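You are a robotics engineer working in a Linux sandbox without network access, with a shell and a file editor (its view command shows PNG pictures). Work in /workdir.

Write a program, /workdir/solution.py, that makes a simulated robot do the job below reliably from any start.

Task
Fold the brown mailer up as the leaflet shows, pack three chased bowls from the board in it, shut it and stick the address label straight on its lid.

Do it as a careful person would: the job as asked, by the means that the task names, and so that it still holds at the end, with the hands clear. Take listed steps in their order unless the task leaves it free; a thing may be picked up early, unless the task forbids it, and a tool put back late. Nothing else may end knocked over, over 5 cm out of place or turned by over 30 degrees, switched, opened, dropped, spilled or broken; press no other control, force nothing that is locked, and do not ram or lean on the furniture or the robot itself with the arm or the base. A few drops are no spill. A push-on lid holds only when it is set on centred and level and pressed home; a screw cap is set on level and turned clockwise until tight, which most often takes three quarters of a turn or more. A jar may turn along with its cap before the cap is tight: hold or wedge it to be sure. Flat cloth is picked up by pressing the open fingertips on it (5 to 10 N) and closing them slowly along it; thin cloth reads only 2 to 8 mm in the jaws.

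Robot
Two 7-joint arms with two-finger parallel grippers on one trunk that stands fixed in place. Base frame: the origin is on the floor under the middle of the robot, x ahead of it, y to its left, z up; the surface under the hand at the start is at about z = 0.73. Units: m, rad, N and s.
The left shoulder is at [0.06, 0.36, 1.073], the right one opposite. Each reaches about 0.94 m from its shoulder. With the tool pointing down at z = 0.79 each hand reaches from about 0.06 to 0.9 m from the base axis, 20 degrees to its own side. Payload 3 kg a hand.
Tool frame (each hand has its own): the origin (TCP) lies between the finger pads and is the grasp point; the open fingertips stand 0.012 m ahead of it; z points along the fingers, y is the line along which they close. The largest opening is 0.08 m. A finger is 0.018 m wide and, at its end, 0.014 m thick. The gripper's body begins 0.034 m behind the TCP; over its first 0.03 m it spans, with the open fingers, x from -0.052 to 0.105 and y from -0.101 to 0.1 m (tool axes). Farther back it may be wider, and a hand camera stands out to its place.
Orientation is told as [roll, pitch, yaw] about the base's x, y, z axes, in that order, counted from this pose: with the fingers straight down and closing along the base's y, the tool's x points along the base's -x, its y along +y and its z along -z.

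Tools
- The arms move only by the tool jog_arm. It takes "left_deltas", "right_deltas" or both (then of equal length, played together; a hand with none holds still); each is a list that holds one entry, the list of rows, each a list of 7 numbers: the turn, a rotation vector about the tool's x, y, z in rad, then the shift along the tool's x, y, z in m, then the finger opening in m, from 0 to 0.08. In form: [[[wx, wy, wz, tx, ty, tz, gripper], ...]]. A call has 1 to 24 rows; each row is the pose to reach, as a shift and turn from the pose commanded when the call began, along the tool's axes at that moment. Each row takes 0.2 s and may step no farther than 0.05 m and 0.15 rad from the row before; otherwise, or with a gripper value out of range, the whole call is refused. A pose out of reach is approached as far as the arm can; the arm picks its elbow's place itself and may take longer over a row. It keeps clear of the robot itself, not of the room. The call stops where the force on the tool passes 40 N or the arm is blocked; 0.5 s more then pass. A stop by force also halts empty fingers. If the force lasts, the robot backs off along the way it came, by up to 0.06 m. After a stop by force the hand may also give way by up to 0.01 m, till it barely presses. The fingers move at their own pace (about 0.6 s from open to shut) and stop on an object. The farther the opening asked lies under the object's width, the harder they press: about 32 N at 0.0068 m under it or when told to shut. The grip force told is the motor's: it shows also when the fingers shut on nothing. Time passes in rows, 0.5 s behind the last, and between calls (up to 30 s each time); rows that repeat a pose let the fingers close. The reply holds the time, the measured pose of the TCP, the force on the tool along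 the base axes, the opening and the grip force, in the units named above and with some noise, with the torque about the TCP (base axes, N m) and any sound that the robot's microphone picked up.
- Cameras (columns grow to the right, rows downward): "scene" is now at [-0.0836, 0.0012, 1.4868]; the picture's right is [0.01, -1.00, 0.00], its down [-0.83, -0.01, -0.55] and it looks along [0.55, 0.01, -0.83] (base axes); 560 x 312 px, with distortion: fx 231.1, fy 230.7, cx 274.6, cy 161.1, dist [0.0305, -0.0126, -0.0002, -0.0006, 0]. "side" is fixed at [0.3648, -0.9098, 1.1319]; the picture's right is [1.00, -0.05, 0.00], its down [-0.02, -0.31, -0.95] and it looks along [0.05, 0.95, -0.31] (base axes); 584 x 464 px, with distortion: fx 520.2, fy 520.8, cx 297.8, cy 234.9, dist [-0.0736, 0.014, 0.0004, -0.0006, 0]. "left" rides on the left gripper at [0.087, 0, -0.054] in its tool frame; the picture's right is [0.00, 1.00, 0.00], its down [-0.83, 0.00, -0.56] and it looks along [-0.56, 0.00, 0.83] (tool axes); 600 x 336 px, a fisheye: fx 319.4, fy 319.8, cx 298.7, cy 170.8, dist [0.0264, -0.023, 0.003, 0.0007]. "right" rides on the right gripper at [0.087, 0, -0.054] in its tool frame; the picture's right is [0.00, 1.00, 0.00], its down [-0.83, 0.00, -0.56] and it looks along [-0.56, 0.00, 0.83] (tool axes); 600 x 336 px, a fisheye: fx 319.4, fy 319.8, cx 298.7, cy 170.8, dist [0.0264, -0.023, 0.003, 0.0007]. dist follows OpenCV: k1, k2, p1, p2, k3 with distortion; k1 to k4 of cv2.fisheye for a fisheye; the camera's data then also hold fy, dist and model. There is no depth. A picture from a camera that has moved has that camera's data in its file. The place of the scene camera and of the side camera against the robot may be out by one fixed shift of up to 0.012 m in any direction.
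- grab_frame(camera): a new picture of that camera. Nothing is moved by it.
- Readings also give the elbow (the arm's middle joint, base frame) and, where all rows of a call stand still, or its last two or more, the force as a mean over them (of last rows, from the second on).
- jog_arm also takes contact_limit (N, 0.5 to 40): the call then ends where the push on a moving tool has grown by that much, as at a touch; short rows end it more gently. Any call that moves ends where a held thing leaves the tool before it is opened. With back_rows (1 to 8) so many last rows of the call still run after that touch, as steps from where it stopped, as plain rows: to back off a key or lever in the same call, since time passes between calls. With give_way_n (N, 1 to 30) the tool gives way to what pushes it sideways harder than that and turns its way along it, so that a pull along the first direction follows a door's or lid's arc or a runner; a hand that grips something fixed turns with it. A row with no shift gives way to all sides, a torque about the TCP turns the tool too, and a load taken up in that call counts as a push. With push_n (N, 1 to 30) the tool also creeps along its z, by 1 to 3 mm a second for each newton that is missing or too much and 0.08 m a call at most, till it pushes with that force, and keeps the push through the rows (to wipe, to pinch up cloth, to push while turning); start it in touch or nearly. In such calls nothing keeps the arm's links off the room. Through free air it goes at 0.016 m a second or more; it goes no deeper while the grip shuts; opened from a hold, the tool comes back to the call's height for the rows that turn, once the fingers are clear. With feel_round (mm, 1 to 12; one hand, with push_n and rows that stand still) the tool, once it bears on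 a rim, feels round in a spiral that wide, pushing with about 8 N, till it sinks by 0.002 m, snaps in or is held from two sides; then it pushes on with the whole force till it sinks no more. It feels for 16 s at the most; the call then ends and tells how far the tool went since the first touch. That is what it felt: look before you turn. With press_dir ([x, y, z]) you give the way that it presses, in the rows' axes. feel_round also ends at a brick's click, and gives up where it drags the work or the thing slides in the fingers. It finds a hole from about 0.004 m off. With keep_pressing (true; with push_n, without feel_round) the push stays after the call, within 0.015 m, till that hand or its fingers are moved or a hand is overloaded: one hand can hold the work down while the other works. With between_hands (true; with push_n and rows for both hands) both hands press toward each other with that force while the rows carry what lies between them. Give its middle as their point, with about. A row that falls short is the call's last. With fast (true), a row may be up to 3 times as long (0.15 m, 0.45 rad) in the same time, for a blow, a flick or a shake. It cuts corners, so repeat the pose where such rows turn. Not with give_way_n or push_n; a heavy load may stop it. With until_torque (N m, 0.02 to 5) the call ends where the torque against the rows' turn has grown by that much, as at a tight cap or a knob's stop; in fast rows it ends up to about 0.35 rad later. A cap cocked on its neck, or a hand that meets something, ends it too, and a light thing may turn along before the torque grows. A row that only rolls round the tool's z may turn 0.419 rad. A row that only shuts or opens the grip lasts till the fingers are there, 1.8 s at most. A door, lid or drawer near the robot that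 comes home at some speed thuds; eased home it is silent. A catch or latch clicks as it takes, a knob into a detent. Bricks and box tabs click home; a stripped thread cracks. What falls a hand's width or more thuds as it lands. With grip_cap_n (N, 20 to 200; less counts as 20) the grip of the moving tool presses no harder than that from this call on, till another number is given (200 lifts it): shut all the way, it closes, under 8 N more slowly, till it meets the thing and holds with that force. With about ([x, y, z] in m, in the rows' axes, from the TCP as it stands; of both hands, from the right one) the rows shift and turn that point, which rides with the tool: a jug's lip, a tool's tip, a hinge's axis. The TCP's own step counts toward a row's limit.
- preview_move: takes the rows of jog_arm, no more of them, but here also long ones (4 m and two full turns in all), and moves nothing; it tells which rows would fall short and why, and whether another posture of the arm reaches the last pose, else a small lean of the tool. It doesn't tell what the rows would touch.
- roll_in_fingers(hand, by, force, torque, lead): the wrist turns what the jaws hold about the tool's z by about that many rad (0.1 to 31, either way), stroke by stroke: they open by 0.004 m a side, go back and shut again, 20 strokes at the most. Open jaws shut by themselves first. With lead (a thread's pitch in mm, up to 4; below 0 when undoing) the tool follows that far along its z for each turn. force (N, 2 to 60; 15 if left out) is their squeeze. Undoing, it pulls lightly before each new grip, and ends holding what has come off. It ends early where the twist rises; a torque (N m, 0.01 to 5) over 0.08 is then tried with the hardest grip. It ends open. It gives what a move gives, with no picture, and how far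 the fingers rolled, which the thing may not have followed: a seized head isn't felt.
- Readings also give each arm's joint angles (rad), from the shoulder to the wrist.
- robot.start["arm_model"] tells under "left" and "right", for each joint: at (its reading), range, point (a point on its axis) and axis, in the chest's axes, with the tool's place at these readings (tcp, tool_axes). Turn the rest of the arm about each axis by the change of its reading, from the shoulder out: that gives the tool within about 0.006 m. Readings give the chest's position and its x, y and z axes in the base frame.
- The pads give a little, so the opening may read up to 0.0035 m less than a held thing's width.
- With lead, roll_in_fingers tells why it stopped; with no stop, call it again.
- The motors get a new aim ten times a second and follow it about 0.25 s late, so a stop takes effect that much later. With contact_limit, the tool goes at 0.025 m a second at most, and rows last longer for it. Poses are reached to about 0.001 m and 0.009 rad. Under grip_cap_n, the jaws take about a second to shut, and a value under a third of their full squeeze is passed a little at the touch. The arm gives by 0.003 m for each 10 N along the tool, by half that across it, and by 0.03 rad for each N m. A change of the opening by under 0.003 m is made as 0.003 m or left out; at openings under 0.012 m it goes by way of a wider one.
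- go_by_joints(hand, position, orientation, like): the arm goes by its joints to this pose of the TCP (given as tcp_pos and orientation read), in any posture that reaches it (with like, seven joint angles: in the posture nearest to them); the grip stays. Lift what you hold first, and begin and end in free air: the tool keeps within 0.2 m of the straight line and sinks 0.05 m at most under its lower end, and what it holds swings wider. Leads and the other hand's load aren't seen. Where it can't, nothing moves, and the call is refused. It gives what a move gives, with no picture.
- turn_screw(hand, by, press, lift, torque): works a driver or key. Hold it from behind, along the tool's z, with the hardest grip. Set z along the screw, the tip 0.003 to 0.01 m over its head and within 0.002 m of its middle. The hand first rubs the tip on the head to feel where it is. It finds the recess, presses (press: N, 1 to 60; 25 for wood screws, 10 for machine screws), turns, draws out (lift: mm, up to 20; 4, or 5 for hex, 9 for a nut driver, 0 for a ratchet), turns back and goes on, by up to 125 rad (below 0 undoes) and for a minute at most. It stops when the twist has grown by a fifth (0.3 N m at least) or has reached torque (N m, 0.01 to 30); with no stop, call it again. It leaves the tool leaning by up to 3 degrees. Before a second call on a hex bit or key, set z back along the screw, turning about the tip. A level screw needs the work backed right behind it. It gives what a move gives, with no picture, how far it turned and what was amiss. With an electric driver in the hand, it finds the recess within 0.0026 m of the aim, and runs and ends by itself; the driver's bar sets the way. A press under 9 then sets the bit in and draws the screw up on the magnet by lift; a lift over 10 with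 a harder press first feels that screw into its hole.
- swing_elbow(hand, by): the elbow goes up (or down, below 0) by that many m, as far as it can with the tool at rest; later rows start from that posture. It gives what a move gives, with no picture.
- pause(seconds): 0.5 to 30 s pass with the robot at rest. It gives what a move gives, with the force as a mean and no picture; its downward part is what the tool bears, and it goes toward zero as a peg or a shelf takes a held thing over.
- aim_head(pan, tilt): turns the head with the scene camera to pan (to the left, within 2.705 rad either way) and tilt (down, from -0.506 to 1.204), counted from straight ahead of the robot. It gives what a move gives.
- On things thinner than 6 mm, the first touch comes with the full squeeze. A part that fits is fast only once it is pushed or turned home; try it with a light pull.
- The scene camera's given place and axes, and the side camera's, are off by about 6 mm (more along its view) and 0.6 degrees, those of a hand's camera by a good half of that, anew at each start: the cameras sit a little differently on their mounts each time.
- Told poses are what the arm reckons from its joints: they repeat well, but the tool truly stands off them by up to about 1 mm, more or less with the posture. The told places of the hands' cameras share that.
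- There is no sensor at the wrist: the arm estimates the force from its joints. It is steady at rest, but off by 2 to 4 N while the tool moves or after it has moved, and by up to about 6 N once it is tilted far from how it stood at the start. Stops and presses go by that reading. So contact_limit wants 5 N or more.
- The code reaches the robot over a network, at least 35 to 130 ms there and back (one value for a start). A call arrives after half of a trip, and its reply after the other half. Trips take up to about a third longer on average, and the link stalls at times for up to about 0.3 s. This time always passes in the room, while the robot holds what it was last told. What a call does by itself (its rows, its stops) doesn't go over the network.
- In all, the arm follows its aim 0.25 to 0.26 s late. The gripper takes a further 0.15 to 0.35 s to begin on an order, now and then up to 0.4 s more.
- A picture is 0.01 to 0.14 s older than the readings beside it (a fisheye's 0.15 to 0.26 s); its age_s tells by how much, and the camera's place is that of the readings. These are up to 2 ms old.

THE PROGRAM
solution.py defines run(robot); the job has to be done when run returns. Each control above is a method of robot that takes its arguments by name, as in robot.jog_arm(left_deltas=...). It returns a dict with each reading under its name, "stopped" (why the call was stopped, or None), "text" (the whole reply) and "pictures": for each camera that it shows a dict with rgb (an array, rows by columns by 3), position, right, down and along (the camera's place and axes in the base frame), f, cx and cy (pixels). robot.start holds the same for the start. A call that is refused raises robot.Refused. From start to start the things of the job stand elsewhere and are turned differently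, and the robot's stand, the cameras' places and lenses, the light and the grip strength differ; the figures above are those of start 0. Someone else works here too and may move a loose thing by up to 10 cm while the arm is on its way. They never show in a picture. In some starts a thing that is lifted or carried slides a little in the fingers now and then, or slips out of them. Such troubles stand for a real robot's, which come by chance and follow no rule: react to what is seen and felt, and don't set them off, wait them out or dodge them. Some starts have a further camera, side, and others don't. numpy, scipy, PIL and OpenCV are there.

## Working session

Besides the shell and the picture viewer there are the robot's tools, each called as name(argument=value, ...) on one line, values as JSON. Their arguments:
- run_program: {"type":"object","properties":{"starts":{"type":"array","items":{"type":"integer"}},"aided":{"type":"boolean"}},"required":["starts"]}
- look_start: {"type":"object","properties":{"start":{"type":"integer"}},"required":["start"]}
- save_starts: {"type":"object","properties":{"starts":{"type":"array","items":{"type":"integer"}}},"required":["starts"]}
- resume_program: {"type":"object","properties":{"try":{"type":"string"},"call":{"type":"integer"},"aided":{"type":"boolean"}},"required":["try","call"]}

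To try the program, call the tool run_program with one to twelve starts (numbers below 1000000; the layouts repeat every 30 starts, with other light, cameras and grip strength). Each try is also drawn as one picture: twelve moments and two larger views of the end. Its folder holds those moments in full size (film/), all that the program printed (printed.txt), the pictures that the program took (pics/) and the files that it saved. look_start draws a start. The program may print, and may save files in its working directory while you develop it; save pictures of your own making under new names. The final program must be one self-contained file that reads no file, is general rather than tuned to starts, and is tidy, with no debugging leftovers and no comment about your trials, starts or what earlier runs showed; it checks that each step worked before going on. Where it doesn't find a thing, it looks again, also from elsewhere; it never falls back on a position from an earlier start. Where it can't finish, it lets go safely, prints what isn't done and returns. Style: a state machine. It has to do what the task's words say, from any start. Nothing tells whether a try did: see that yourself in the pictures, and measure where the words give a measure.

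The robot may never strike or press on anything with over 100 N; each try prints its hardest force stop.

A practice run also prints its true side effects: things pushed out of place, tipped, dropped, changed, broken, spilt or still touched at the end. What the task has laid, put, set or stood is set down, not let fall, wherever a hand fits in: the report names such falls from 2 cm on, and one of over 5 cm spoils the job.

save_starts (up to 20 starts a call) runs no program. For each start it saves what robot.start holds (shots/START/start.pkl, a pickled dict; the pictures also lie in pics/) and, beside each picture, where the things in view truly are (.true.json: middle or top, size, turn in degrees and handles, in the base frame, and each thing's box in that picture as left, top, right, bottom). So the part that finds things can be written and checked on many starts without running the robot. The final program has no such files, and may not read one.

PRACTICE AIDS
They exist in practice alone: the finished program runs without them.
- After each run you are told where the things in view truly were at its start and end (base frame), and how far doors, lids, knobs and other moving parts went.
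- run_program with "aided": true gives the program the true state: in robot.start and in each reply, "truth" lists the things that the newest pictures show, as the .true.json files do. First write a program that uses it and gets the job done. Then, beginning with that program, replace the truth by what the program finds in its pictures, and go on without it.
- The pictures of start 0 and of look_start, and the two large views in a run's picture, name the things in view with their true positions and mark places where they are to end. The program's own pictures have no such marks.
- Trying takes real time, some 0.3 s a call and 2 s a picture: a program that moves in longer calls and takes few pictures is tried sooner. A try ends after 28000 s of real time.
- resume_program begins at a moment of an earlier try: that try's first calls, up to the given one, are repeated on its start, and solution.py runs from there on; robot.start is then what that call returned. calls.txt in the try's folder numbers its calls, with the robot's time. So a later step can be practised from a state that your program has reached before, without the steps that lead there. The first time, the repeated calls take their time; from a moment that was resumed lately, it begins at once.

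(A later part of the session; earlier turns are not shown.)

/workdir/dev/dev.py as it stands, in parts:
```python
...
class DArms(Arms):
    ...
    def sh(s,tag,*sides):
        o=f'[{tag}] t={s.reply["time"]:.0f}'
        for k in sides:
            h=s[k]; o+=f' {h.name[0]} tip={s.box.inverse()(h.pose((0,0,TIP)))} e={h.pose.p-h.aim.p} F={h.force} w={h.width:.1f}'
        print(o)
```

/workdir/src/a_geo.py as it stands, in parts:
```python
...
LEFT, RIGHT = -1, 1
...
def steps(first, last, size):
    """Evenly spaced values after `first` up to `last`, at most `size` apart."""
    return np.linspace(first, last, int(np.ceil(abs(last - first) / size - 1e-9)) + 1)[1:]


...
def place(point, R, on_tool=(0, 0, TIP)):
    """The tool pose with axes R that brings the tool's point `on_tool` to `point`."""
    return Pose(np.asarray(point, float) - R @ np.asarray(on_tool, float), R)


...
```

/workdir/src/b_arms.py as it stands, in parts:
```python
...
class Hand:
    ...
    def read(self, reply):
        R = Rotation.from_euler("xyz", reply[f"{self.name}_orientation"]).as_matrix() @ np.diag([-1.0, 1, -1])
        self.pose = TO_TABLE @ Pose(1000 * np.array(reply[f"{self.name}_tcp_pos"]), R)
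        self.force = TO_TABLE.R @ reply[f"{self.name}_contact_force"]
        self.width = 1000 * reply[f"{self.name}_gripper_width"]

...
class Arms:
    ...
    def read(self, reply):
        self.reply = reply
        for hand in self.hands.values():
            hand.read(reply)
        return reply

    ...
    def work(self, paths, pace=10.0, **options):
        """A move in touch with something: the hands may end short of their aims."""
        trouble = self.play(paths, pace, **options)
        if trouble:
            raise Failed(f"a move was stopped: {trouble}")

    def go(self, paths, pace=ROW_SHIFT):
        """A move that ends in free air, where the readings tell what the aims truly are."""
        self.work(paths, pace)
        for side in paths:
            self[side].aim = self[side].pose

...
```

```bash
cd /workdir; ls; cat dev/mk; wc -l src/* dev/*.py; cat src/a_geo.py
```

```text
cam.py
dev
geo.py
pics
runs
shots
solution.py
src
start0
v
#!/bin/bash
cd /workdir; cat src/a_geo.py src/b_arms.py dev/chk.py dev/dev.py $(for f in "$@"; do echo dev/$f; done) > solution.py; python3 -c "import ast;ast.parse(open('solution.py').read())"
  160 src/a_geo.py
  141 src/b_arms.py
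   53 dev/chk.py
   75 dev/dev.py
   27 dev/e1.py
   20 dev/e10.py
   34 dev/e11.py
   29 dev/e12.py
   32 dev/e13.py
   32 dev/e14.py
   23 dev/e15.py
    7 dev/e16.py
    9 dev/e17.py
   18 dev/e2.py
   23 dev/e3.py
   37 dev/e4.py
   37 dev/e5.py
   44 dev/e6.py
   32 dev/e7.py
   23 dev/e8.py
   22 dev/e9.py
   27 dev/fake.py
   27 dev/k2.py
   29 dev/kin.py
    7 dev/lg.py
   97 dev/lib0.py
   25 dev/o1.py
   27 dev/opt.py
   30 dev/opt_ear.py
  240 dev/steps.py
   13 dev/t1.py
 1400 total
"""Folds a roll-end mailer, packs three bowls in it, shuts it and labels it.

Lengths are in mm and angles in degrees, except where the robot's own calls are made.
The mailer's frame has its origin on the table under the middle of the base, X toward
the right side wall, Y toward the lid and Z up.
"""
import cv2
import numpy as np
from scipy import ndimage, optimize
from scipy.spatial.transform import Rotation

LEFT, RIGHT = -1, 1
HAND = {LEFT: "left", RIGHT: "right"}
EX, EY, EZ = np.eye(3)


def vec(*values):
    return np.array(values, float)


def sin(angle):
    return np.sin(np.radians(angle))


def cos(angle):
    return np.cos(np.radians(angle))


def turn(axis, angle):
    return Rotation.from_rotvec(np.radians(angle) * np.asarray(axis, float)).as_matrix()


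def wrap(angle):
    return (angle + 180) % 360 - 180


def steps(first, last, size):
    """Evenly spaced values after `first` up to `last`, at most `size` apart."""
    return np.linspace(first, last, int(np.ceil(abs(last - first) / size - 1e-9)) + 1)[1:]


class Pose:
    """A rigid placement; `a @ b` chains two, `a(points)` places points."""

    def __init__(self, p=(0, 0, 0), R=np.eye(3)):
        self.p, self.R = np.array(p, float), R

    def __matmul__(self, other):
        return Pose(self(other.p), self.R @ other.R)

    def __call__(self, points):
        return np.asarray(points, float) @ self.R.T + self.p

    def inverse(self):
        return Pose(-self.R.T @ self.p, self.R.T)

    def shifted(self, *shift):
        return Pose(self.p + shift, self.R)


def hinge(point, axis, angle):
    R = turn(axis, angle)
    return Pose(point - R @ np.asarray(point, float), R)


# ---------------------------------------------------------------- the hand

TIP = 11.7                      # how far the fingertips stand ahead of the TCP
DOWN = np.diag([1.0, -1.0, -1.0])


def attitude(side, heading, lean=0.0, toward=0.0):
    """Axes of a hand that points down with its camera toward `heading` and whose wrist
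    then leans toward `toward`. Headings count from outward (0) to backward (90)."""
    if side == LEFT:
        heading, toward = 180 - heading, 180 - toward
    return turn((-sin(toward), cos(toward), 0), lean) @ turn(EZ, heading) @ DOWN


def place(point, R, on_tool=(0, 0, TIP)):
    """The tool pose with axes R that brings the tool's point `on_tool` to `point`."""
    return Pose(np.asarray(point, float) - R @ np.asarray(on_tool, float), R)


def hand_boxes(opening):
    """The gripper as boxes (low corner, high corner) in its tool frame, fingertips first."""
    half = opening / 2
    boxes = []
    for reach, top, end in ((14, -9, TIP), (19, -19, -9), (26, -34, -19)):
        boxes += [((-9, half, top), (9, half + reach, end)), ((-9, -half - reach, top), (9, -half, end))]
    boxes += [((-20, -102, -70), (20, 102, -34)), ((-26, -102, -108), (26, 102, -70)),
              ((-52, -16, -80), (-20, 16, -36)), ((20, -7, -85), (80, 7, -58)),
              ((70, -20, -85), (108, 20, -41)), ((-42, -42, -270), (42, 42, -108))]
    return np.array(boxes, float)


# ---------------------------------------------------------------- the blank

CARD = 3.0
MID = CARD / 2                  # the creases lie in the middle of the card
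HALF_DEPTH, HALF_WIDTH = 59.0, 103.2
FRONT_HEIGHT, WALL_HEIGHT = 52.5, 53.2
WALL_TOP, INNER_HEIGHT = 6.7, 51.4
LID_DEPTH, TUCK_DEPTH = 114.4, 47.4
EAR_X, WING_X, WING_DEPTH = 100.0, 92.0, 44.0
LID_Y = HALF_DEPTH + WALL_HEIGHT
TUCK_Y = LID_Y + LID_DEPTH


def blank():
    """Panels of the flat blank: name -> (parent, point on its crease, crease axis, outline)."""
    def mirrored(half):
        return half + [(-x, y) for x, y in half[::-1]]

    def arc(x, y, radius, first, last, count):
        return [(x + radius * cos(a), y + radius * sin(a)) for a in np.linspace(first, last, count)]

    edge, end = -HALF_DEPTH - FRONT_HEIGHT, TUCK_Y + TUCK_DEPTH
    panels = {
        "base": (None, (0, 0), EX, mirrored([(HALF_WIDTH, -HALF_DEPTH), (HALF_WIDTH, HALF_DEPTH)])),
        "front": ("base", (0, -HALF_DEPTH), -EX,
                  mirrored(arc(0, edge, 10, 80, 0, 5) + [(EAR_X, edge), (EAR_X, -HALF_DEPTH)])),
        "back": ("base", (0, HALF_DEPTH), EX, mirrored([(EAR_X, HALF_DEPTH), (EAR_X, LID_Y)])),
        "lid": ("back", (0, LID_Y), EX, mirrored([(WING_X, LID_Y), (WING_X, TUCK_Y)])),
        "tuck": ("lid", (0, TUCK_Y), EX, mirrored([(88, TUCK_Y)] + arc(68, end - 20, 20, 0, 90, 6))),
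    }
    top_x = HALF_WIDTH + WALL_HEIGHT
    inner_x = top_x + WALL_TOP
    end_x = inner_x + INNER_HEIGHT
    ear = [(EAR_X, 62), (155, 62), (155, 95), (132, 109), (EAR_X, 110)]
    wing = [(WING_X, 114), (107, 120), (120, 131), (130, 146), (136, 164), (136, 204), (WING_X, 220)]
    inner = [(inner_x, -56.5), (end_x, -53.5), (end_x, -42), (end_x + 3, -42), (end_x + 3, -20), (end_x, -20)]
    inner += [(x, -y) for x, y in inner[::-1]]
    for side, name in HAND.items():
        def add(part, parent, x, outline):
            panels[f"{name} {part}"] = (parent, (side * x, 0), -side * EY, [(side * u, v) for u, v in outline])

        add("front ear", "front", EAR_X, [(x, -y) for x, y in ear])
        add("back ear", "back", EAR_X, ear)
        add("wing", "lid", WING_X, wing)
        add("outer", "base", HALF_WIDTH, [(HALF_WIDTH, -60.5), (top_x, -60.5), (top_x, 60.5), (HALF_WIDTH, 60.5)])
        add("top", f"{name} outer", top_x, [(top_x, -58), (inner_x, -58), (inner_x, 58), (top_x, 58)])
        add("inner", f"{name} top", inner_x, inner)
    return {name: (parent, vec(*point, MID), axis, np.array([(x, y, MID) for x, y in outline]))
            for name, (parent, point, axis, outline) in panels.items()}


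PANELS = blank()


def fold(angles):
    """For each panel, the pose that takes it from the flat blank to these crease angles."""
    poses = {}
    for name, (parent, point, axis, _) in PANELS.items():
        poses[name] = poses[parent] @ hinge(point, axis, angles.get(name, 0.0)) if parent else Pose()
    return poses


def part(side, name):
    return f"{HAND[side]} {name}"
```

```bash
cd /workdir; cat src/b_arms.py dev/dev.py
```

```text
# ---------------------------------------------------------------- the arms

TABLE = Pose((0, 0, 730), turn(EZ, -90))    # the working frame, as the robot's base sees it
TO_TABLE = TABLE.inverse()
ROW_SHIFT, ROW_TURN, ROWS = 48.0, 8.4, 24
MID_HEADING = -52.0             # the middle of the wrist's range


class Failed(Exception):
    """A step did not work out."""


def lean_and_heading(side, R):
    """Splits a hand's axes into a lean (rotation vector) and a heading within the wrist's range."""
    axis = np.cross(EZ, -R[:, 2])
    size = np.linalg.norm(axis)
    lean = axis * np.arctan2(size, -R[2, 2]) / max(size, 1e-9)
    camera = Rotation.from_rotvec(-lean).apply(R[:, 0])
    heading = np.degrees(np.arctan2(camera[1], side * camera[0]))
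    return lean, MID_HEADING + wrap(heading - MID_HEADING)


def between(side, a, b, shares):
    """Poses on the way from a to b that keep the wrist within its range."""
    (lean_a, heading_a), (lean_b, heading_b) = lean_and_heading(side, a.R), lean_and_heading(side, b.R)
    return [Pose(a.p + s * (b.p - a.p),
                 Rotation.from_rotvec(lean_a + s * (lean_b - lean_a)).as_matrix()
                 @ attitude(side, heading_a + s * (heading_b - heading_a))) for s in shares]


def turn_size(a, b):
    return np.degrees(Rotation.from_matrix(a.R.T @ b.R).magnitude())


class Hand:
    """What one hand was last told (aim, opening) and what it last reported."""

    def __init__(self, side, reply):
        self.side, self.name = side, HAND[side]
        self.read(reply)
        self.aim, self.opening = self.pose, min(self.width, 80.0)

    def read(self, reply):
        R = Rotation.from_euler("xyz", reply[f"{self.name}_orientation"]).as_matrix() @ np.diag([-1.0, 1, -1])
        self.pose = TO_TABLE @ Pose(1000 * np.array(reply[f"{self.name}_tcp_pos"]), R)
        self.force = TO_TABLE.R @ reply[f"{self.name}_contact_force"]
        self.width = 1000 * reply[f"{self.name}_gripper_width"]

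    def row(self, pose, opening):
        step = self.aim.inverse() @ pose
        return [*map(float, Rotation.from_matrix(step.R).as_rotvec()), *map(float, step.p / 1000), opening / 1000]


class Arms:
    """Moves the hands along lists of poses; a number in such a list sets the finger opening."""

    def __init__(self, robot):
        self.robot = robot
        self.hands = {side: Hand(side, robot.start) for side in HAND}
        self.reply = robot.start

    def __getitem__(self, side):
        return self.hands[side]

    def read(self, reply):
        self.reply = reply
        for hand in self.hands.values():
            hand.read(reply)
        return reply

    def rows(self, paths, pace):
        """Cuts the paths into rows; the hands pass their n-th poses together."""
        legs = {}
        for side, path in paths.items():
            pose, opening, legs[side] = self[side].aim, self[side].opening, []
            for item in path:
                if isinstance(item, Pose):
                    legs[side].append((pose, item, opening))
                    pose = item
                else:
                    opening = float(item)
            if not path or not isinstance(path[-1], Pose):
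                legs[side].append((pose, pose, opening))
        rows = {side: [] for side in paths}
        for n in range(max(map(len, legs.values()))):
            now = {side: leg[n] if n < len(leg) else (leg[-1][1], *leg[-1][1:]) for side, leg in legs.items()}
            count = 1
            for side, (a, b, _) in now.items():
                way = between(side, a, b, np.linspace(0, 1, 9))
                turned = 8 * max(map(turn_size, way, way[1:]))
                count = max(count, np.linalg.norm(b.p - a.p) / pace, turned / ROW_TURN)
            for side, (a, b, opening) in now.items():
                rows[side] += [(pose, opening) for pose in between(side, a, b, steps(0, 1, 1 / count))]
        return rows

    def play(self, paths, pace, **options):
        """Plays the paths, `pace` mm a row at most; tells why it stopped early, if it did."""
        rows = self.rows(paths, pace)
        for first in range(0, len(rows[next(iter(rows))]), ROWS):
            batch = {side: rows[side][first:first + ROWS] for side in rows}
            deltas = {f"{HAND[side]}_deltas": [[self[side].row(*row) for row in batch[side]]] for side in rows}
            reply = self.read(self.robot.jog_arm(**deltas, **options))
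            trouble = reply["stopped"] or ("out of reach" if "out of reach" in reply["text"] else None)
            for side in rows:
                self[side].aim, self[side].opening = batch[side][-1]
                if trouble:
                    self[side].aim = self[side].pose
            if trouble:
                return trouble
        return None

    def work(self, paths, pace=10.0, **options):
        """A move in touch with something: the hands may end short of their aims."""
        trouble = self.play(paths, pace, **options)
        if trouble:
            raise Failed(f"a move was stopped: {trouble}")

    def go(self, paths, pace=ROW_SHIFT):
        """A move that ends in free air, where the readings tell what the aims truly are."""
        self.work(paths, pace)
        for side in paths:
            self[side].aim = self[side].pose

    def spread(self, side):
        """Puts the elbow outward, which turns the wrist's fork away from the other arm."""
        hand = self[side]
        pose = TABLE @ hand.aim
        orientation = Rotation.from_matrix(pose.R @ np.diag([-1.0, 1, -1])).as_euler("xyz")
        joints = self.reply[f"{hand.name}_joint angles"]
        like = [-0.4, 0.7, 0.75, joints[3], -0.6, joints[5], joints[6] + 0.8 * (joints[4] + 0.6)]
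        self.read(self.robot.go_by_joints(hand=hand.name, position=list(map(float, pose.p / 1000)),
                                          orientation=list(map(float, orientation)), like=like))
        hand.aim = hand.pose

    def grip(self, side, opening, **options):
        self.work({side: [opening]}, **options)

    def wait(self, seconds):
        self.read(self.robot.pause(seconds=seconds))

# ---- dev helpers
import pickle
np.set_printoptions(precision=1,suppress=True,linewidth=200)
def short(n): return ''.join(w[0] for w in n[13:].split()).upper() if 'lid'!=n[13:] else 'LID'
TN={'front wall':'front','back wall':'back','lid':'lid','tuck flap':'tuck'}
for _s in HAND.values():
    TN.update({f'{_s} front ear':f'{_s} front ear',f'{_s} back ear':f'{_s} back ear',f'{_s} outer wall':f'{_s} outer',f'{_s} wall top':f'{_s} top',f'{_s} inner wall':f'{_s} inner',f'{_s} lid wing':f'{_s} wing'})
PRESET={}; LOG=[]
def reach(side,T):
    d=T.inverse()((side*360,60,343))+(0,0,207); return np.hypot(np.hypot(d[0],d[1])-88,d[2])
START=[None]
def fk(h,q,S=None):
    S=S or START[0]
    m=S['arm_model'][h]; R=np.eye(3); t=np.array(S['chest position'],float); P=[];A=[]
    for p,a,q0,qq in zip(m['point'],m['axis'],m['at'],q):
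        p=np.array(p);a=np.array(a)/np.linalg.norm(a); P.append(R@p+t); A.append(R@a)
        r=Rotation.from_rotvec(a*(qq-q0)).as_matrix(); t=t+R@(p-r@p); R=R@r
    return np.array(P),np.array(A),R@np.array(m['tcp'])+t,R@np.array(m['tool_axes']).T
def caps(h,q):
    P,A,tcp,R=fk(h,q); W=P[5]; f=-A[4] if A[4]@(W-P[3])<0 else A[4]; n=A[5]*(-1 if h=='left' else 1); z=R[:,2]
    c7=tcp-0.207*z
    return {'fork':(W+.085*n,W+.085*n-.13*f,.043),'fore':(W-.26*f,W-.17*f+.03*n,.055),'l6':(W-.01*n,W+.04*n,.048),'l6b':(W,c7,.045),'l7':(c7-.04*z,c7+.09*z,.045),'elbow':(P[3]-.06*A[3],P[3]+.06*A[3],.06)}
def segd(a,b,c,d):
    s=np.linspace(0,1,12)[:,None]; p=a+s*(b-a); u=d-c; t=np.clip((p-c)@u/(u@u),0,1)[:,None]; return np.linalg.norm(p-c-t*u,axis=1).min()
def gap(ql,qr):
    L,R=caps('left',ql),caps('right',qr)
    return min((round(1000*(segd(a,b,c,d)-r-s)),i,j) for i,(a,b,r) in L.items() for j,(c,d,s) in R.items())
class DArms(Arms):
    brief=False
    def __init__(s,robot):
        START[0]=robot.start; super().__init__(robot); s.ang=dict(PRESET); s.box=Pose(); s.truth={}; s.note(robot.start); s.quiet=False
    def note(s,r):
        o=[]
        for t in r.get('truth') or []:
            s.truth[t['name']]=t
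            if 'now' in t and t['name'].startswith('brown'):
                s.ang[TN[t['name'][13:]]]=t['now']
                if abs(t['now'])>0.4 and not (s.brief and any(w in t['name'] for w in (' ear',' wall'))): o.append(short(t['name'])+'=%.0f'%t['now'])
            if t['name']=='brown mailer':
                p=TO_TABLE(1000*np.array(t['centre'])); s.box=Pose((p[0],p[1],0),turn(EZ,t['yaw']+90)); o.append(f"M={p[0]:.0f},{p[1]:.0f},{p[2]:.0f},y{t['yaw']+90:.0f},t{t['tilt']}")
        return o
    def see(s,tag='',cams=('scene',),save=True):
        o=[]
        for c in cams:
            g=s.robot.grab_frame(camera=c); o+=[x for x in s.note(g) if x not in o]
            if save and tag:
                cv2.imwrite(f'{tag}_{c}.png',g['pictures'][c]['rgb'][...,::-1]); pickle.dump({**s.reply,**g},open(f'{tag}_{c}.pkl','wb'))
        print('   <%s>'%tag,' '.join(o))
    def play(s,paths,pace,**kw):
        rows=s.rows(paths,pace); n=len(next(iter(rows.values()))); w=(1e9,'',0); lo=(1e9,0,0)
        for i in range(n):
            q={k:(rows[k][i] if k in rows else (s[k].aim,s[k].opening)) for k in HAND}
            if np.linalg.norm(q[LEFT][0].p-q[RIGHT][0].p)<330:
                d=hh(*q[LEFT],*q[RIGHT])
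                if d[0]<w[0]: w=(d[0],d[1],i)
        for k in rows:
            r=max(reach(k,p) for p,_ in rows[k])
            if r>690: print(f'   ?? reach {HAND[k]} {r:.0f}')
        if w[0]<6: print(f'   ?? hand-hand {w[0]:.0f} {w[1]} row {w[2]}/{n}')
        if w[0]<-3: raise Failed('hand-hand')
        t=super().play(paths,pace,**kw)
        return t
    def read(s,r):
        super().read(r); LOG.append({k:v for k,v in r.items() if k not in ('pictures','truth')}); pickle.dump(LOG,open('log.pkl','wb'))
        g=gap(r['left_joint angles'],r['right_joint angles'])
        if g[0]<40: print('   gap',g,f"t={r['time']:.0f}",r['left_joint angles'][4],r['right_joint angles'][4])
        for l in s.reply['text'].split('\n'):
            if l and not l.startswith(('time','left_','right_','chest','head','left joints allow','right joints allow','stops so far','stopped in row')): print('   !!',l[:160])
        return r
    def sh(s,tag,*sides):
        o=f'[{tag}] t={s.reply["time"]:.0f}'
        for k in sides:
            h=s[k]; o+=f' {h.name[0]} tip={s.box.inverse()(h.pose((0,0,TIP)))} e={h.pose.p-h.aim.p} F={h.force} w={h.width:.1f}'
        print(o)
```

```bash
cd /workdir; cat dev/steps.py dev/e15.py
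```

```text
def home(side,z=230): return place((side*300,430,z),attitude(side,-90))
def wall_point(name,x,r,angle,out=MID):
    """point on the outer face of the front/back wall, r from its crease"""
    s=-1 if name=='front' else 1
    return vec(x,s*(HALF_DEPTH+r*cos(angle)+out*sin(angle)),MID+r*sin(angle)-out*cos(angle))
def drag(a,dy):
    B=a.box; R=attitude(RIGHT,0)
    a.go({LEFT:[0,home(LEFT)],RIGHT:[0,B@place((0,40,150),R),B@place((0,40,12),R)]})
    a.work({RIGHT:[B@place((0,40,-2),R)]},3); a.work({RIGHT:[B@place((0,40+dy,-2),R)]},8); a.go({RIGHT:[B@place((0,40+dy,30),R)]})
    a.see('',('right',))
def front(a,top=150):
    B=a.box
    Rr=attitude(RIGHT,65,30,65)
    a.go({RIGHT:[B@place((15,20,15),Rr)]}); a.work({RIGHT:[B@place((15,20,0),Rr)]},3); pass
    tip=(-9,0,TIP); X=-28
    def at(t,r=44):
        R=attitude(LEFT,-90,np.interp(t,(0,30,100,150),(20,30,30,15)),-80)
        return B@place(wall_point('front',X,r,t),R,tip)
    s=at(-12); o=Pose(B((X,-125,0))-s((tip))*vec(1,1,0)+s.p,s.R)
    a.go({LEFT:[o.shifted(0,0,110),o,s]},30)
    a.work({LEFT:[at(t) for t in steps(-12,140,8)]})
    a.work({LEFT:[at(t) for t in steps(140,top,5)]},3); a.wait(7); a.see('',('left',))
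    a.work({LEFT:[at(t) for t in steps(top,70,12)]}); a.go({LEFT:[at(70).shifted(0,-15,70)],RIGHT:[B@place((15,20,100),Rr)]}); a.see('front',('left',))
def pinch_pose(side,x,angle,lean,r=38):
    """tool pose (mailer frame) that holds the front wall at this crease angle"""
    R=attitude(side,0,lean,0)
    return hinge(vec(0,-HALF_DEPTH,MID),-EX,angle-90)@Pose((x,-HALF_DEPTH,MID+r),R)
def pinch(a,side,x,lean,w=30):
    B=a.box; f=a.ang['front']; P=B@pinch_pose(side,x,f,lean)
    a.go({side:[w,P@Pose((0,0,-60)),P]},25); a.grip(side,0); pass
def planw(a,top=60):
    B=a.box; f=a.ang['front']
    Rr=attitude(RIGHT,90,15,45)
    a.go({RIGHT:[B@place((70,100,100),Rr)]})
    pinch(a,LEFT,-70,15)
    a.go({RIGHT:[B@place((70,100,14),Rr)]}); a.work({RIGHT:[B@place((70,100,-2),Rr)]},3); pass
    def at(t): return B@hinge(vec(0,HALF_DEPTH,MID),-EX,t)@pinch_pose(LEFT,-70,f-min(t,10),15)
    a.work({LEFT:[at(t) for t in steps(0,top,4)]}); a.wait(3); pass
    a.work({LEFT:[at(t) for t in steps(top,top/2,5)]}); a.go({RIGHT:[B@place((80,110,40),Rr),B@place((200,110,200),attitude(RIGHT,0))]},25)
    a.work({LEFT:[at(t) for t in steps(top/2,0,5)]})
    a.work({LEFT:[30]}); a.go({LEFT:[at(0)@Pose((0,0,-70))]}); a.see('w2')
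def back1(a,top=100):
    B=a.box; b=a.ang['back']
    H=attitude(LEFT,-90,8,-90)
    R=attitude(RIGHT,-180,45,0)
    def at(t): return B@place(wall_point('back',68,186,t,np.interp(t,(20,90),(38,16))),R)
    s=at(b-3)
    a.go({LEFT:[70,B@place((-30,-22,70),H),B@place((-30,-22,14),H)],RIGHT:[0,s.shifted(90,0,120)]})
    a.work({LEFT:[B@place((-30,-22,-3),H)]},3); pass
    a.go({RIGHT:[s.shifted(50,0,50),s]},25)
    a.work({RIGHT:[at(t) for t in steps(b,top,6)]},20); a.wait(3); pass
    a.work({RIGHT:[at(t) for t in steps(top,40,8)]},25)
    a.go({LEFT:[B@place((-30,-22,80),H)],RIGHT:[at(40).shifted(50,0,50)]},25); a.see('b1r')
def back2(a,top=158):
    B=a.box; b=a.ang['back']
    H=attitude(LEFT,0)
    tip=(9,0,TIP)
    def at(t,r=198): return B@place(wall_point('back',-10,r,t),attitude(RIGHT,-90,np.interp(t,(90,130,150),(0,25,18)),90),tip)
    s=B@place(wall_point('back',-10,215,b)+vec(0,10,-22),attitude(RIGHT,-90),tip)
    a.go({LEFT:[B@place((-198,0,110),H),70,B@place((-198,0,14),H)],RIGHT:[s.shifted(150,0,50),s.shifted(120,0,0),s]})
    a.work({LEFT:[B@place((-198,0,-4),H)]},3); pass
    a.work({RIGHT:[at(t) for t in steps(b,132,5)]},20); pass
    a.work({RIGHT:[at(132,60),at(134,46)]},12); pass
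    a.work({RIGHT:[at(t,46) for t in steps(134,top,5)]},4); a.wait(6); pass
    a.work({RIGHT:[at(132,46),at(130,198)]+[at(t) for t in steps(130,78,8)]},20); a.go({RIGHT:[at(78).shifted(0,10,60)],LEFT:[B@place((-198,0,110),H)]}); a.see('b')
def support(R,direction,boxes):
    """how far the boxes reach from the fingertip centre along `direction`"""
    d=R.T@direction
    return max((np.where(d>0,hi,lo)-(0,0,TIP))@d for lo,hi in boxes)
def against(point,normal,R,opening=0):
    """tool pose whose closed fingertips touch the plane through `point` from the side `normal`"""
    return place(point+normal*support(R,-normal,hand_boxes(opening)[:2]),R)
def table_att(side,rows,t):
    rows=np.array(rows,float); lx=rows[:,2]*cos(rows[:,3]); ly=rows[:,2]*sin(rows[:,3])
    h,x,y=[np.interp(t,rows[:,0],c) for c in (rows[:,1],lx,ly)]
    return attitude(side,h,np.hypot(x,y),np.degrees(np.arctan2(y,x)))
def pad_against(point,normal,R,w):
    k=1 if R[:,1]@normal>0 else -1
    d=R.T@-normal
    return place(point+normal*(9*abs(d[0])-20*min(d[2],0)),R,(0,k*w/2,TIP))
def ear_w(t): return float(np.interp(t,(100,136),(80,52)))
def ear_pose(a,side,wall,t,rows):
    nm=part(side,wall+' ear'); F=fold({**a.ang,nm:t})[nm]; R=table_att(side,rows,t)
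    if wall=='back': return a.box@pad_against(F((side*np.interp(t,(40,136),(145,150)),81,0)),-F.R[:,2],R,ear_w(t))
    return a.box@against(F((side*143,-79,0)),-F.R[:,2],R)
def report(a,T,w,ang,skip=()):
    return worst(hcard(T,w,{**a.ang,**ang},a.box,skip),2)
BE=[(-24,8,18,-5),(0,0,18,0),(15,-20,18,-15),(30,-40,18,-20),(45,-50,18,-20),(80,-60,18,-20),(100,-80,22,-30),(115,-90,24,-40),(135,-90,24,-50),(145,-90,23,-65)]
FE=[(-40,-150,15,-90),(50,-150,15,-90),(80,-135,15,-90),(110,-120,15,-90),(130,-105,12,-30),(150,-105,15,30)]
def hold(a,side,x=66):
    q=lambda: print('   q',a.reply[HAND[side]+'_joint angles'])
    a.go({side:[30,(a.box@pinch_pose(side,side*x,a.ang['front'],22))@Pose((0,30*side,-150))]}); q(); a.spread(side); q()
    pinch(a,side,side*x,22); q()
    a.work({side:[a[side].aim.shifted(0,0,-6)]},2); pass
def ears(a,side):
    a.ang.setdefault('back',87)
    def stroke(wall,rows,t0,t1,t2,inn,out):
        at=lambda t: ear_pose(a,side,wall,t,rows)
        way=lambda ts: [i for t in ts for i in ([ear_w(t)] if wall=='back' else [])+[at(t)]]
        s=at(t0)
        a.go({side:[80 if wall=='back' else 0]+[s.shifted(*(a.box.R@(vec(side,1,1)*v))) for v in inn]+[s]},40)
        a.work({side:way(steps(t0,t1,10))},10); a.wait(3); 
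        a.work({side:way(steps(t1,t2,12))},14); s=at(t2)
        a.go({side:[s.shifted(*(a.box.R@(vec(side,1,1)*v))) for v in out]},30); a.see('',(HAND[side],))
    stroke('back',BE,-23,136,66,[(50,-5,120),(18,0,50)],[(20,-10,70)])
    stroke('front',FE,-45,145,72,[(0,0,70)],[(0,0,70)])
def side_point(side,angles,d,out=0.0):
    """point of the side chain's outer face, d from its first crease"""
    x=HALF_WIDTH+d; nm=part(side,'outer' if d<=WALL_HEIGHT else 'inner')
    F=fold(dict(zip([part(side,n) for n in ('outer','top','inner')],angles)))[nm]
    return F((side*x,-5,-out)),-F.R[:,2]
def persist(a,paths,pace,**kw):
    for _ in range(4):
        t=a.play(paths,pace,**kw)
        if not t: return
        print('    stop:',t[:60])
        if 'held thing' not in t: raise Failed(t)
def raise_side(a,side,lift=48):
    B=a.box; H=a[-side].aim; S=vec(side,1,1)
    s=B@place(S*(218,-3,15),attitude(side,-180,20,0))
    a.go({side:[0,s.shifted(*(S*(25,0,110))),s.shifted(*(S*(12,0,40)))]})
    a.work({-side:[H.shifted(0,0,lift)]},6)
    a.go({side:[s.shifted(*(S*(12,0,0))),s]},15)
    att=lambda t: attitude(side,-180,np.interp(t,(20,40,60),(22,30,36)),np.interp(t,(30,60),(0,-35)))
    y=lambda t: np.interp(t,(25,55),(0,-15))
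    def at1(t):
        p,n=side_point(side,(t,0,0),111.3)
        return B@place(p+vec(0,y(t),-20),att(t))
    a.work({-side:[H],side:[at1(20)]},4); pass
    def at2(t):
        p,n=side_point(side,(t,0,0),96)
        return B@against(p+vec(0,y(t),0),n,att(t))
    a.work({side:[at1(t) for t in steps(20,50,6)]+[at2(t) for t in steps(50,92,6)]},10); a.wait(2)
    a.go({side:[at2(t) for t in steps(92,50,10)]+[at1(38),at1(38).shifted(side*22,0,50)]},20); a.see('raised',(HAND[side],))
def inner_pose(a,side,x,z,w): return a.box@place((side*(x+w/2),-5,z),attitude(side,-90))   # x: pad of the inner finger
def chain_pose(a,side,t,w):
    p,_=side_point(side,(t,0,0),111.3)
    return inner_pose(a,side,side*p[0]+14,p[2]-17,w)
def tuck_pose(side,t):
    return hinge(vec(0,HALF_DEPTH,MID),EX,t-90)@Pose((side*35,HALF_DEPTH,MID+203),attitude(side,0,15,0))
def hold_lid(a,side):
    a.work({side:[a[side].aim.shifted(0,0,5)]},2); a.grip(side,30); a.go({side:[a[side].aim@Pose((0,0,-60))]}); a.see('',(HAND[side],'scene'))
    B=a.box; b=a.ang['back']+1; P=B@tuck_pose(side,b); U=P@Pose((0,0,-45))
    a.go({side:[70,Pose((a[side].aim.p[0],a[side].aim.p[1],U.p[2]),a[side].aim.R),U,P]},30); a.grip(side,0)
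    a.work({side:[(B@tuck_pose(side,t)).shifted(0,0,-4) for t in [b]+list(steps(b,93,3))]},4); a.see('lid',(HAND[-side],'scene'))
def roll(a,side):
    w=56; inner=lambda x,z,w: inner_pose(a,side,x,z,w)
    c=chain_pose(a,side,38,w); a.go({side:[w,c.shifted(0,0,50),c]})
    def at3(t):
        p,n=side_point(side,(90,t,0),WALL_HEIGHT+np.interp(t,(0,90),(40,46)))
        return inner(side*p[0]+14,p[2],w)
    a.work({side:[chain_pose(a,side,t,w) for t in steps(38,90,6)]+[at3(t) for t in steps(0,92,8)]},8); a.wait(2); a.see('over',(HAND[side],))
    a.work({side:[inner(64,42,w)]},4)
    persist(a,{side:[42,inner(63,40,42),inner(63,13,42)]},4); a.see('deep',(HAND[side],))
    for w in (30,20,12):
        persist(a,{side:[w,inner(105-w,13,w)]},3); a.wait(0.5)
    a.see('',(HAND[side],))
    persist(a,{side:[inner(94,2,12)]},3); persist(a,{side:[0]},3); a.wait(1); a.see('',(HAND[side],))
    persist(a,{side:[inner(94,13,12)]},3); persist(a,{side:[26]},3); a.go({side:[inner(94,72,12)]},20); a.see('',(HAND[side],))
    top=lambda z: a.box@place((side*99.5,-5,z),attitude(side,-90))
    a.go({side:[0,top(68)]}); a.wait(0.5); a.work({side:[top(56)]},4); a.work({side:[top(44)]},2); a.sh('press',side); a.wait(1)
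    a.go({side:[top(100)]},20); a.see('rolled',(HAND[side],'scene'))
def release(a,side,w=30):
    a.work({side:[a[side].aim.shifted(0,0,5)]},2); a.grip(side,w); a.go({side:[a[side].aim@Pose((0,0,-70))]})
def shift(a,side,dx):
    H=a[side].aim
    a.work({side:[H.shifted(0,0,7),H.shifted(dx,0,7),H.shifted(dx,0,0)]},15); a.box=a.box.shifted(dx,0,0)
def trace(tag,items,skip=()):
    best={}
    for k,(T,w,ang) in items:
        for n,(d,b) in hcard(T,w,ang,skip=skip).items():
            if d<best.get(n,(9e9,))[0]: best[n]=(d,b,k)
    print(tag,' '.join(f'{n}:{b}={d:.0f}@{k:.0f}' for n,(d,b,k) in sorted(best.items(),key=lambda t:t[1][0])[:4]))

def bowls_truth(a,r):
    return [TO_TABLE(1000*np.array(t['centre'])) for t in r['truth'] if t['name']=='chased bowl']
def pack(a):
    R=attitude(LEFT,-90); k=0
    while k<3:
        (x,y),push=[((34,-2),(50,24)),((-34,-2),(-50,24)),((0,-16),None)][k]
        a.go({LEFT:[80,place((a[LEFT].aim.p[0],a[LEFT].aim.p[1],130),R),a.box@place((-230,-20,130),R),place((-330,a.box.p[1]+140,220),R)]})
        bs=[b for c in ('left','scene') for b in bowls_truth(a,a.robot.grab_frame(camera=c)) if abs(a.box.inverse()(b)[0])>110]; p=min(bs,key=lambda b:b[1]); z0=p[2]
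        at=lambda z: place((p[0],p[1],z),R); to=lambda x,y,z: a.box@place((x,y,z),R)
        a.go({LEFT:[80,at(110),at(60)]}); a.see('bowl',('left',)); a.go({LEFT:[at(z0)]},20); a.grip(LEFT,0)
        y0=a.box((0,y,0))[1]
        t=a.play({LEFT:[at(82),place((p[0],y0,82),R),to(x,y,82),to(x,y,22)]},35)
        if t: print('slip',t); a.wait(2); continue
        a.work({LEFT:[to(x,y,13)]},3); k+=1
        a.grip(LEFT,62); a.go({LEFT:[to(x,y,45)]},20)
        if push:
            a.go({LEFT:[24,to(x,y,46),to(x,y-40,45),to(x,y-40,14)]},15); a.work({LEFT:[to(x,y-30,14),to(push[0],push[1]-33,14)]},6); a.go({LEFT:[to(push[0],push[1]-40,14)]},6)
        a.go({LEFT:[to(x,-20,110)]})
    a.go({LEFT:[to(-230,-20,130)]}); a.see('packed',('left','scene'))
BOXED={'front':90,'back':90,**{part(s,n):90 for s in HAND for n in ('front ear','back ear','outer','top','inner')}}
def wall_pose(side,z=32): return place((side*99.8,-42,z),attitude(side,-90))
def hold_wall(a,side):
    B=a.box; a.go({side:[40,B@wall_pose(side,110),B@wall_pose(side)]}); a.grip(side,0); a.work({side:[B@wall_pose(side,28)]},2)
def tuck_grip(side,t):
    return fold({**BOXED,'tuck':t})['tuck']@hinge(vec(0,TUCK_Y,MID),-EX,90)@Pose((side*40,TUCK_Y,MID+30),attitude(side,0))
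def tuck_push(side,t,w=30):
    F=fold({**BOXED,'tuck':t})['tuck']
    u=np.interp(t,(85,95,125),(40,26,33)); back=np.interp(t,(85,95),(14,0))
    return place(F((side*40,TUCK_Y+u,0))+vec(0,back+w/2,0),attitude(side,0))
def tuck(a,side,top=62):
    B=a.box; P=B@tuck_grip(side,0)
    a.go({side:[40,P.shifted(0,0,60),P]}); a.grip(side,0)
    a.work({side:[B@tuck_grip(side,t) for t in steps(0,top,4)]}); a.wait(3)
    a.work({side:[B@tuck_grip(side,t) for t in steps(top,top/2,6)]}); persist(a,{side:[30]},3); a.go({side:[B@tuck_grip(side,top/2)@Pose((0,0,-45))]})
    s=B@tuck_push(side,18)
    a.go({side:[s.shifted(0,0,35),s]})
    a.work({side:[B@tuck_push(side,t) for t in steps(18,70,6)]},6)
    a.work({side:[B@tuck_push(side,t) for t in steps(70,135,6)]},6); pass
    N=B@place((side*40,57,146),attitude(side,0))
    persist(a,{side:[0,N]},2); a.wait(1); a.sh('nut',side); a.see('nut',('scene',)); a.wait(5)
    persist(a,{side:[80,N.shifted(0,-12,0)]},3); a.go({side:[N.shifted(0,-14,80)]},20); a.see('tuck',('scene',))
def wing_pose(side,t,h=42,u=33):
    nm=part(side,'wing'); F=fold({**BOXED,nm:t})[nm]
    R=attitude(side,-180,62,np.interp(t,(0,90,150),(10,0,-22)))
    return against(F((side*(WING_X+u),LID_Y+h,0)),-F.R[:,2],R)
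def wing(a,side,top=164):
    B=a.box; s=B@wing_pose(side,-12); S=lambda *v: B.R@(vec(side,1,1)*v)
    a.go({side:[0,s.shifted(*S(70,-20,110)),s.shifted(*S(40,0,20)),s]})
    a.work({side:[B@wing_pose(side,t) for t in steps(-12,40,8)]},8)
    a.work({side:[B@wing_pose(side,t) for t in steps(40,top,8)]},8); a.sh('wing',side); a.see('wing',('scene',)); a.wait(6)
    a.work({side:[B@wing_pose(side,t) for t in steps(top,80,12)]},12); a.go({side:[(B@wing_pose(side,80)).shifted(*S(50,-20,30))]}); a.see('',('scene',))

def shut_pose(side,t):
    p=fold({**BOXED,'lid':t})['lid']((0,TUCK_Y,MID))
    press=np.interp(t,(0,15,30),(3.5,3.5,0))
    return place(p+vec(0,np.interp(t,(30,90),(0,5)),MID+0.5-press),attitude(side,0))
def shut(a,side):
    B=a.box; s=B@shut_pose(side,0)
    a.go({side:[0,s.shifted(0,0,70),s.shifted(0,0,12)]}); a.work({side:[s]},3); a.sh('on',side)
    last=0
    for t in (20,40,60,68,76,88):
        a.work({side:[B@shut_pose(side,u) for u in steps(last,t,3)]},6); last=t; a.sh(f's{t}',side); a.see(f's{t}',('scene',))
    P=B@shut_pose(side,90)
    a.work({side:[P.shifted(0,0,-7)]},2); a.wait(1); a.sh('home',side); a.see('home',('scene',))
    a.go({side:[P.shifted(0,0,15)]},3); a.wait(2); a.see('',('scene',)); a.go({side:[P.shifted(0,0,100),home(side)]}); a.see('shut',('scene',HAND[side]))
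PRESET={"front":90,"back":22}
def run(robot):
    a=DArms(robot); bowls=sorted(bowls_truth(a,robot.start),key=lambda p:p[1])
    drag(a,-48); front(a,165); planw(a); back1(a); back2(a); a.ang['back']=86
    a.go({LEFT:[0,a.box@place((-220,0,160),attitude(LEFT,-150))],RIGHT:[a.box@place((90,-60,260),attitude(RIGHT,0))]}); a.see('',('right','scene'))
    hold(a,RIGHT,80); ears(a,LEFT); raise_side(a,LEFT); a.ang['back']=81; hold_lid(a,RIGHT); roll(a,LEFT)
    release(a,RIGHT); a.ang['back']=90
    a.go({RIGHT:[0,a.box@place((220,0,260),attitude(RIGHT,-90))],LEFT:[a.box@place((-120,-60,150),attitude(LEFT,0))]}); a.see('',('left','scene'))
    hold(a,LEFT,72); shift(a,LEFT,-100); a.go({RIGHT:[a.box@place((220,0,160),attitude(RIGHT,-150))]}); a.see('',('right','scene'))
    ears(a,RIGHT); raise_side(a,RIGHT,36); roll(a,RIGHT)
    release(a,LEFT); a.go({LEFT:[home(LEFT)]}); a.see('',('right','scene'))
    R=attitude(RIGHT,-90); B=a.box
    a.go({RIGHT:[40,B@place((100,-20,110),R),B@place((100,-20,30),R)]}); a.grip(RIGHT,0)
    N=Pose((0,515,0)); a.work({RIGHT:[N@place((100,-20,31),R)]},15); a.grip(RIGHT,40); a.go({RIGHT:[N@place((100,-20,110),R),home(RIGHT)]})
    a.see('',('scene',)); a.brief=True; pack(a)
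    a.go({LEFT:[a.box@place((-200,-60,260),attitude(LEFT,-45))]})
    hold_wall(a,RIGHT); tuck(a,LEFT)
    a.go({LEFT:[a.box@place((-200,0,260),attitude(LEFT,-90))]})
    wing(a,LEFT)
    a.go({LEFT:[a.box@place((-200,-42,200),attitude(LEFT,-90))]}); release(a,RIGHT,40); a.go({RIGHT:[a.box@place((260,-42,180),attitude(RIGHT,-90))]}); a.see('',('left','scene'))
    hold_wall(a,LEFT); wing(a,RIGHT)
    a.go({RIGHT:[a.box@place((230,-42,230),attitude(RIGHT,-90))]}); release(a,LEFT,40); a.go({LEFT:[home(LEFT)]}); a.go({RIGHT:[a.box@place((100,0,240),attitude(RIGHT,-45))]}); a.see('ready',('left','right','scene'))
    shut(a,RIGHT)
```

```bash
cd /workdir; python3 - <<'E'
import re
s=open('dev/steps.py').read()
s=s.replace("a.go({RIGHT:[B@place((15,20,15),Rr)]}); a.work({RIGHT:[B@place((15,20,0),Rr)]},3); pass","a.go({RIGHT:[B@place((22,24,18),Rr)]}); a.work({RIGHT:[B@place((22,24,3),Rr)]},3); a.sh('holder',RIGHT)")
s=s.replace("RIGHT:[B@place((15,20,100),Rr)]","RIGHT:[B@place((22,24,100),Rr)]")
open('dev/steps.py','w').write(s)
E
dev/mk steps.py e15.py; cat dev/chk.py; cat dev/lg.py; python3 dev/lg.py 44 0 40 2>/dev/null | tail -8
```

```text
# ---- dev only: clearance checks
def _poly_pts(P,d=3.0):
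    xy=P[:,:2]; lo=xy.min(0); hi=xy.max(0); out=[]
    for a,b in zip(xy,np.roll(xy,-1,0)):
        n=max(2,int(np.linalg.norm(b-a)/d)); out+=list(np.linspace(a,b,n,endpoint=False))
    for x in np.arange(lo[0]+3,hi[0],6):
        for y in np.arange(lo[1]+3,hi[1],6):
            if cv2.pointPolygonTest(xy.astype(np.float32),(float(x),float(y)),False)>0: out.append((x,y))
    out=np.array(out); return np.c_[out,np.full(len(out),MID)]
PPTS={n:_poly_pts(v[3]) for n,v in PANELS.items()}
BOXN=['tip','tip','fin','fin','fin2','fin2','body','body2','block','stalk','cam','wrist']
def box_sdf(P,B):
    c=(B[:,0]+B[:,1])/2; h=(B[:,1]-B[:,0])/2
    q=np.abs(P[:,None,:]-c)-h
    d=np.linalg.norm(np.maximum(q,0),axis=2)+np.minimum(q.max(2),0)
    q=np.stack([np.hypot(P[:,0],P[:,1])-44,q[:,-1,2]],1)
    d[:,-1]=np.linalg.norm(np.maximum(q,0),axis=1)+np.minimum(q.max(1),0)
    return d
_hp={}
def hand_pts(w):
    w=round(w)
    if w not in _hp:
        out=[];lab=[]
        for i,(lo,hi) in enumerate(hand_boxes(w)[:-1]):
            g=np.stack(np.meshgrid(*[np.linspace(a,b,max(2,int((b-a)/9)+1)) for a,b in zip(lo,hi)],indexing='ij'),-1).reshape(-1,3)
            e=((np.abs(g-lo)<1e-6)|(np.abs(g-hi)<1e-6)).sum(1)>=2
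            out+=list(g[e]); lab+=[i]*e.sum()
        for z in np.linspace(-108,-270,10):
            for a in range(0,360,24): out.append((44*cos(a),44*sin(a),z)); lab.append(11)
        _hp[w]=(np.array(out),np.array(lab))
    return _hp[w]
def hh(A,wa,B,wb):
    best=(1e9,'')
    for (A,wa,B,wb,sw) in ((A,wa,B,wb,0),(B,wb,A,wa,1)):
        P,l=hand_pts(wa); d=box_sdf((B.inverse()@A)(P),hand_boxes(wb)); i,j=np.unravel_index(d.argmin(),d.shape)
        n=(BOXN[l[i]],BOXN[j])
        if d[i,j]<best[0]: best=(d[i,j],'/'.join(n[::-1] if sw else n))
    return best
def hcard(T,w,angles,frame=Pose(),skip=()):
    """clearance of each panel to the hand; fingers are ignored on the panels in skip"""
    F=fold(angles); out={}; B=hand_boxes(w); Ti=T.inverse()@frame
    for n in PANELS:
        d=box_sdf((Ti@F[n])(PPTS[n]),B).min(0)-MID
        if n in skip: d[:6]=1e3
        out[n]=(d.min(),BOXN[d.argmin()])
    return out
def worst(d,k=2):
    return ' '.join(f'{n}:{v[1]}={v[0]:.0f}' for n,v in sorted(d.items(),key=lambda t:t[1][0])[:k])
def henv(T,w):
    P,l=hand_pts(w); Q=T(P); m=l>=2
    lo=Q[m][:,2].min(); low=Q[Q[:,2]<85]; low2=Q[Q[:,2]<38]
    return lo,(low[:,0].min(),low[:,0].max()) if len(low) else (0,0),(low2[:,0].min(),low2[:,0].max()) if len(low2) else (0,0)
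import sys; sys.path.insert(0,'/workdir/dev')
from kin import *
np.set_printoptions(precision=2,suppress=True,linewidth=220)
L=pickle.load(open(f'/workdir/runs/{sys.argv[1]}/log.pkl','rb')); a,b=float(sys.argv[2]),float(sys.argv[3])
for r in L:
    if a<=r['time']<=b:
        print(f"{r['time']:.0f}",*[f"{h[0]} {np.array(r[h+'_tcp_pos'])*1000//1} F{np.round(r[h+'_contact_force'])} q{np.array(r[h+'_joint angles'])}" for h in ('left','right')],gap(r['left_joint angles'],r['right_joint angles']))
```

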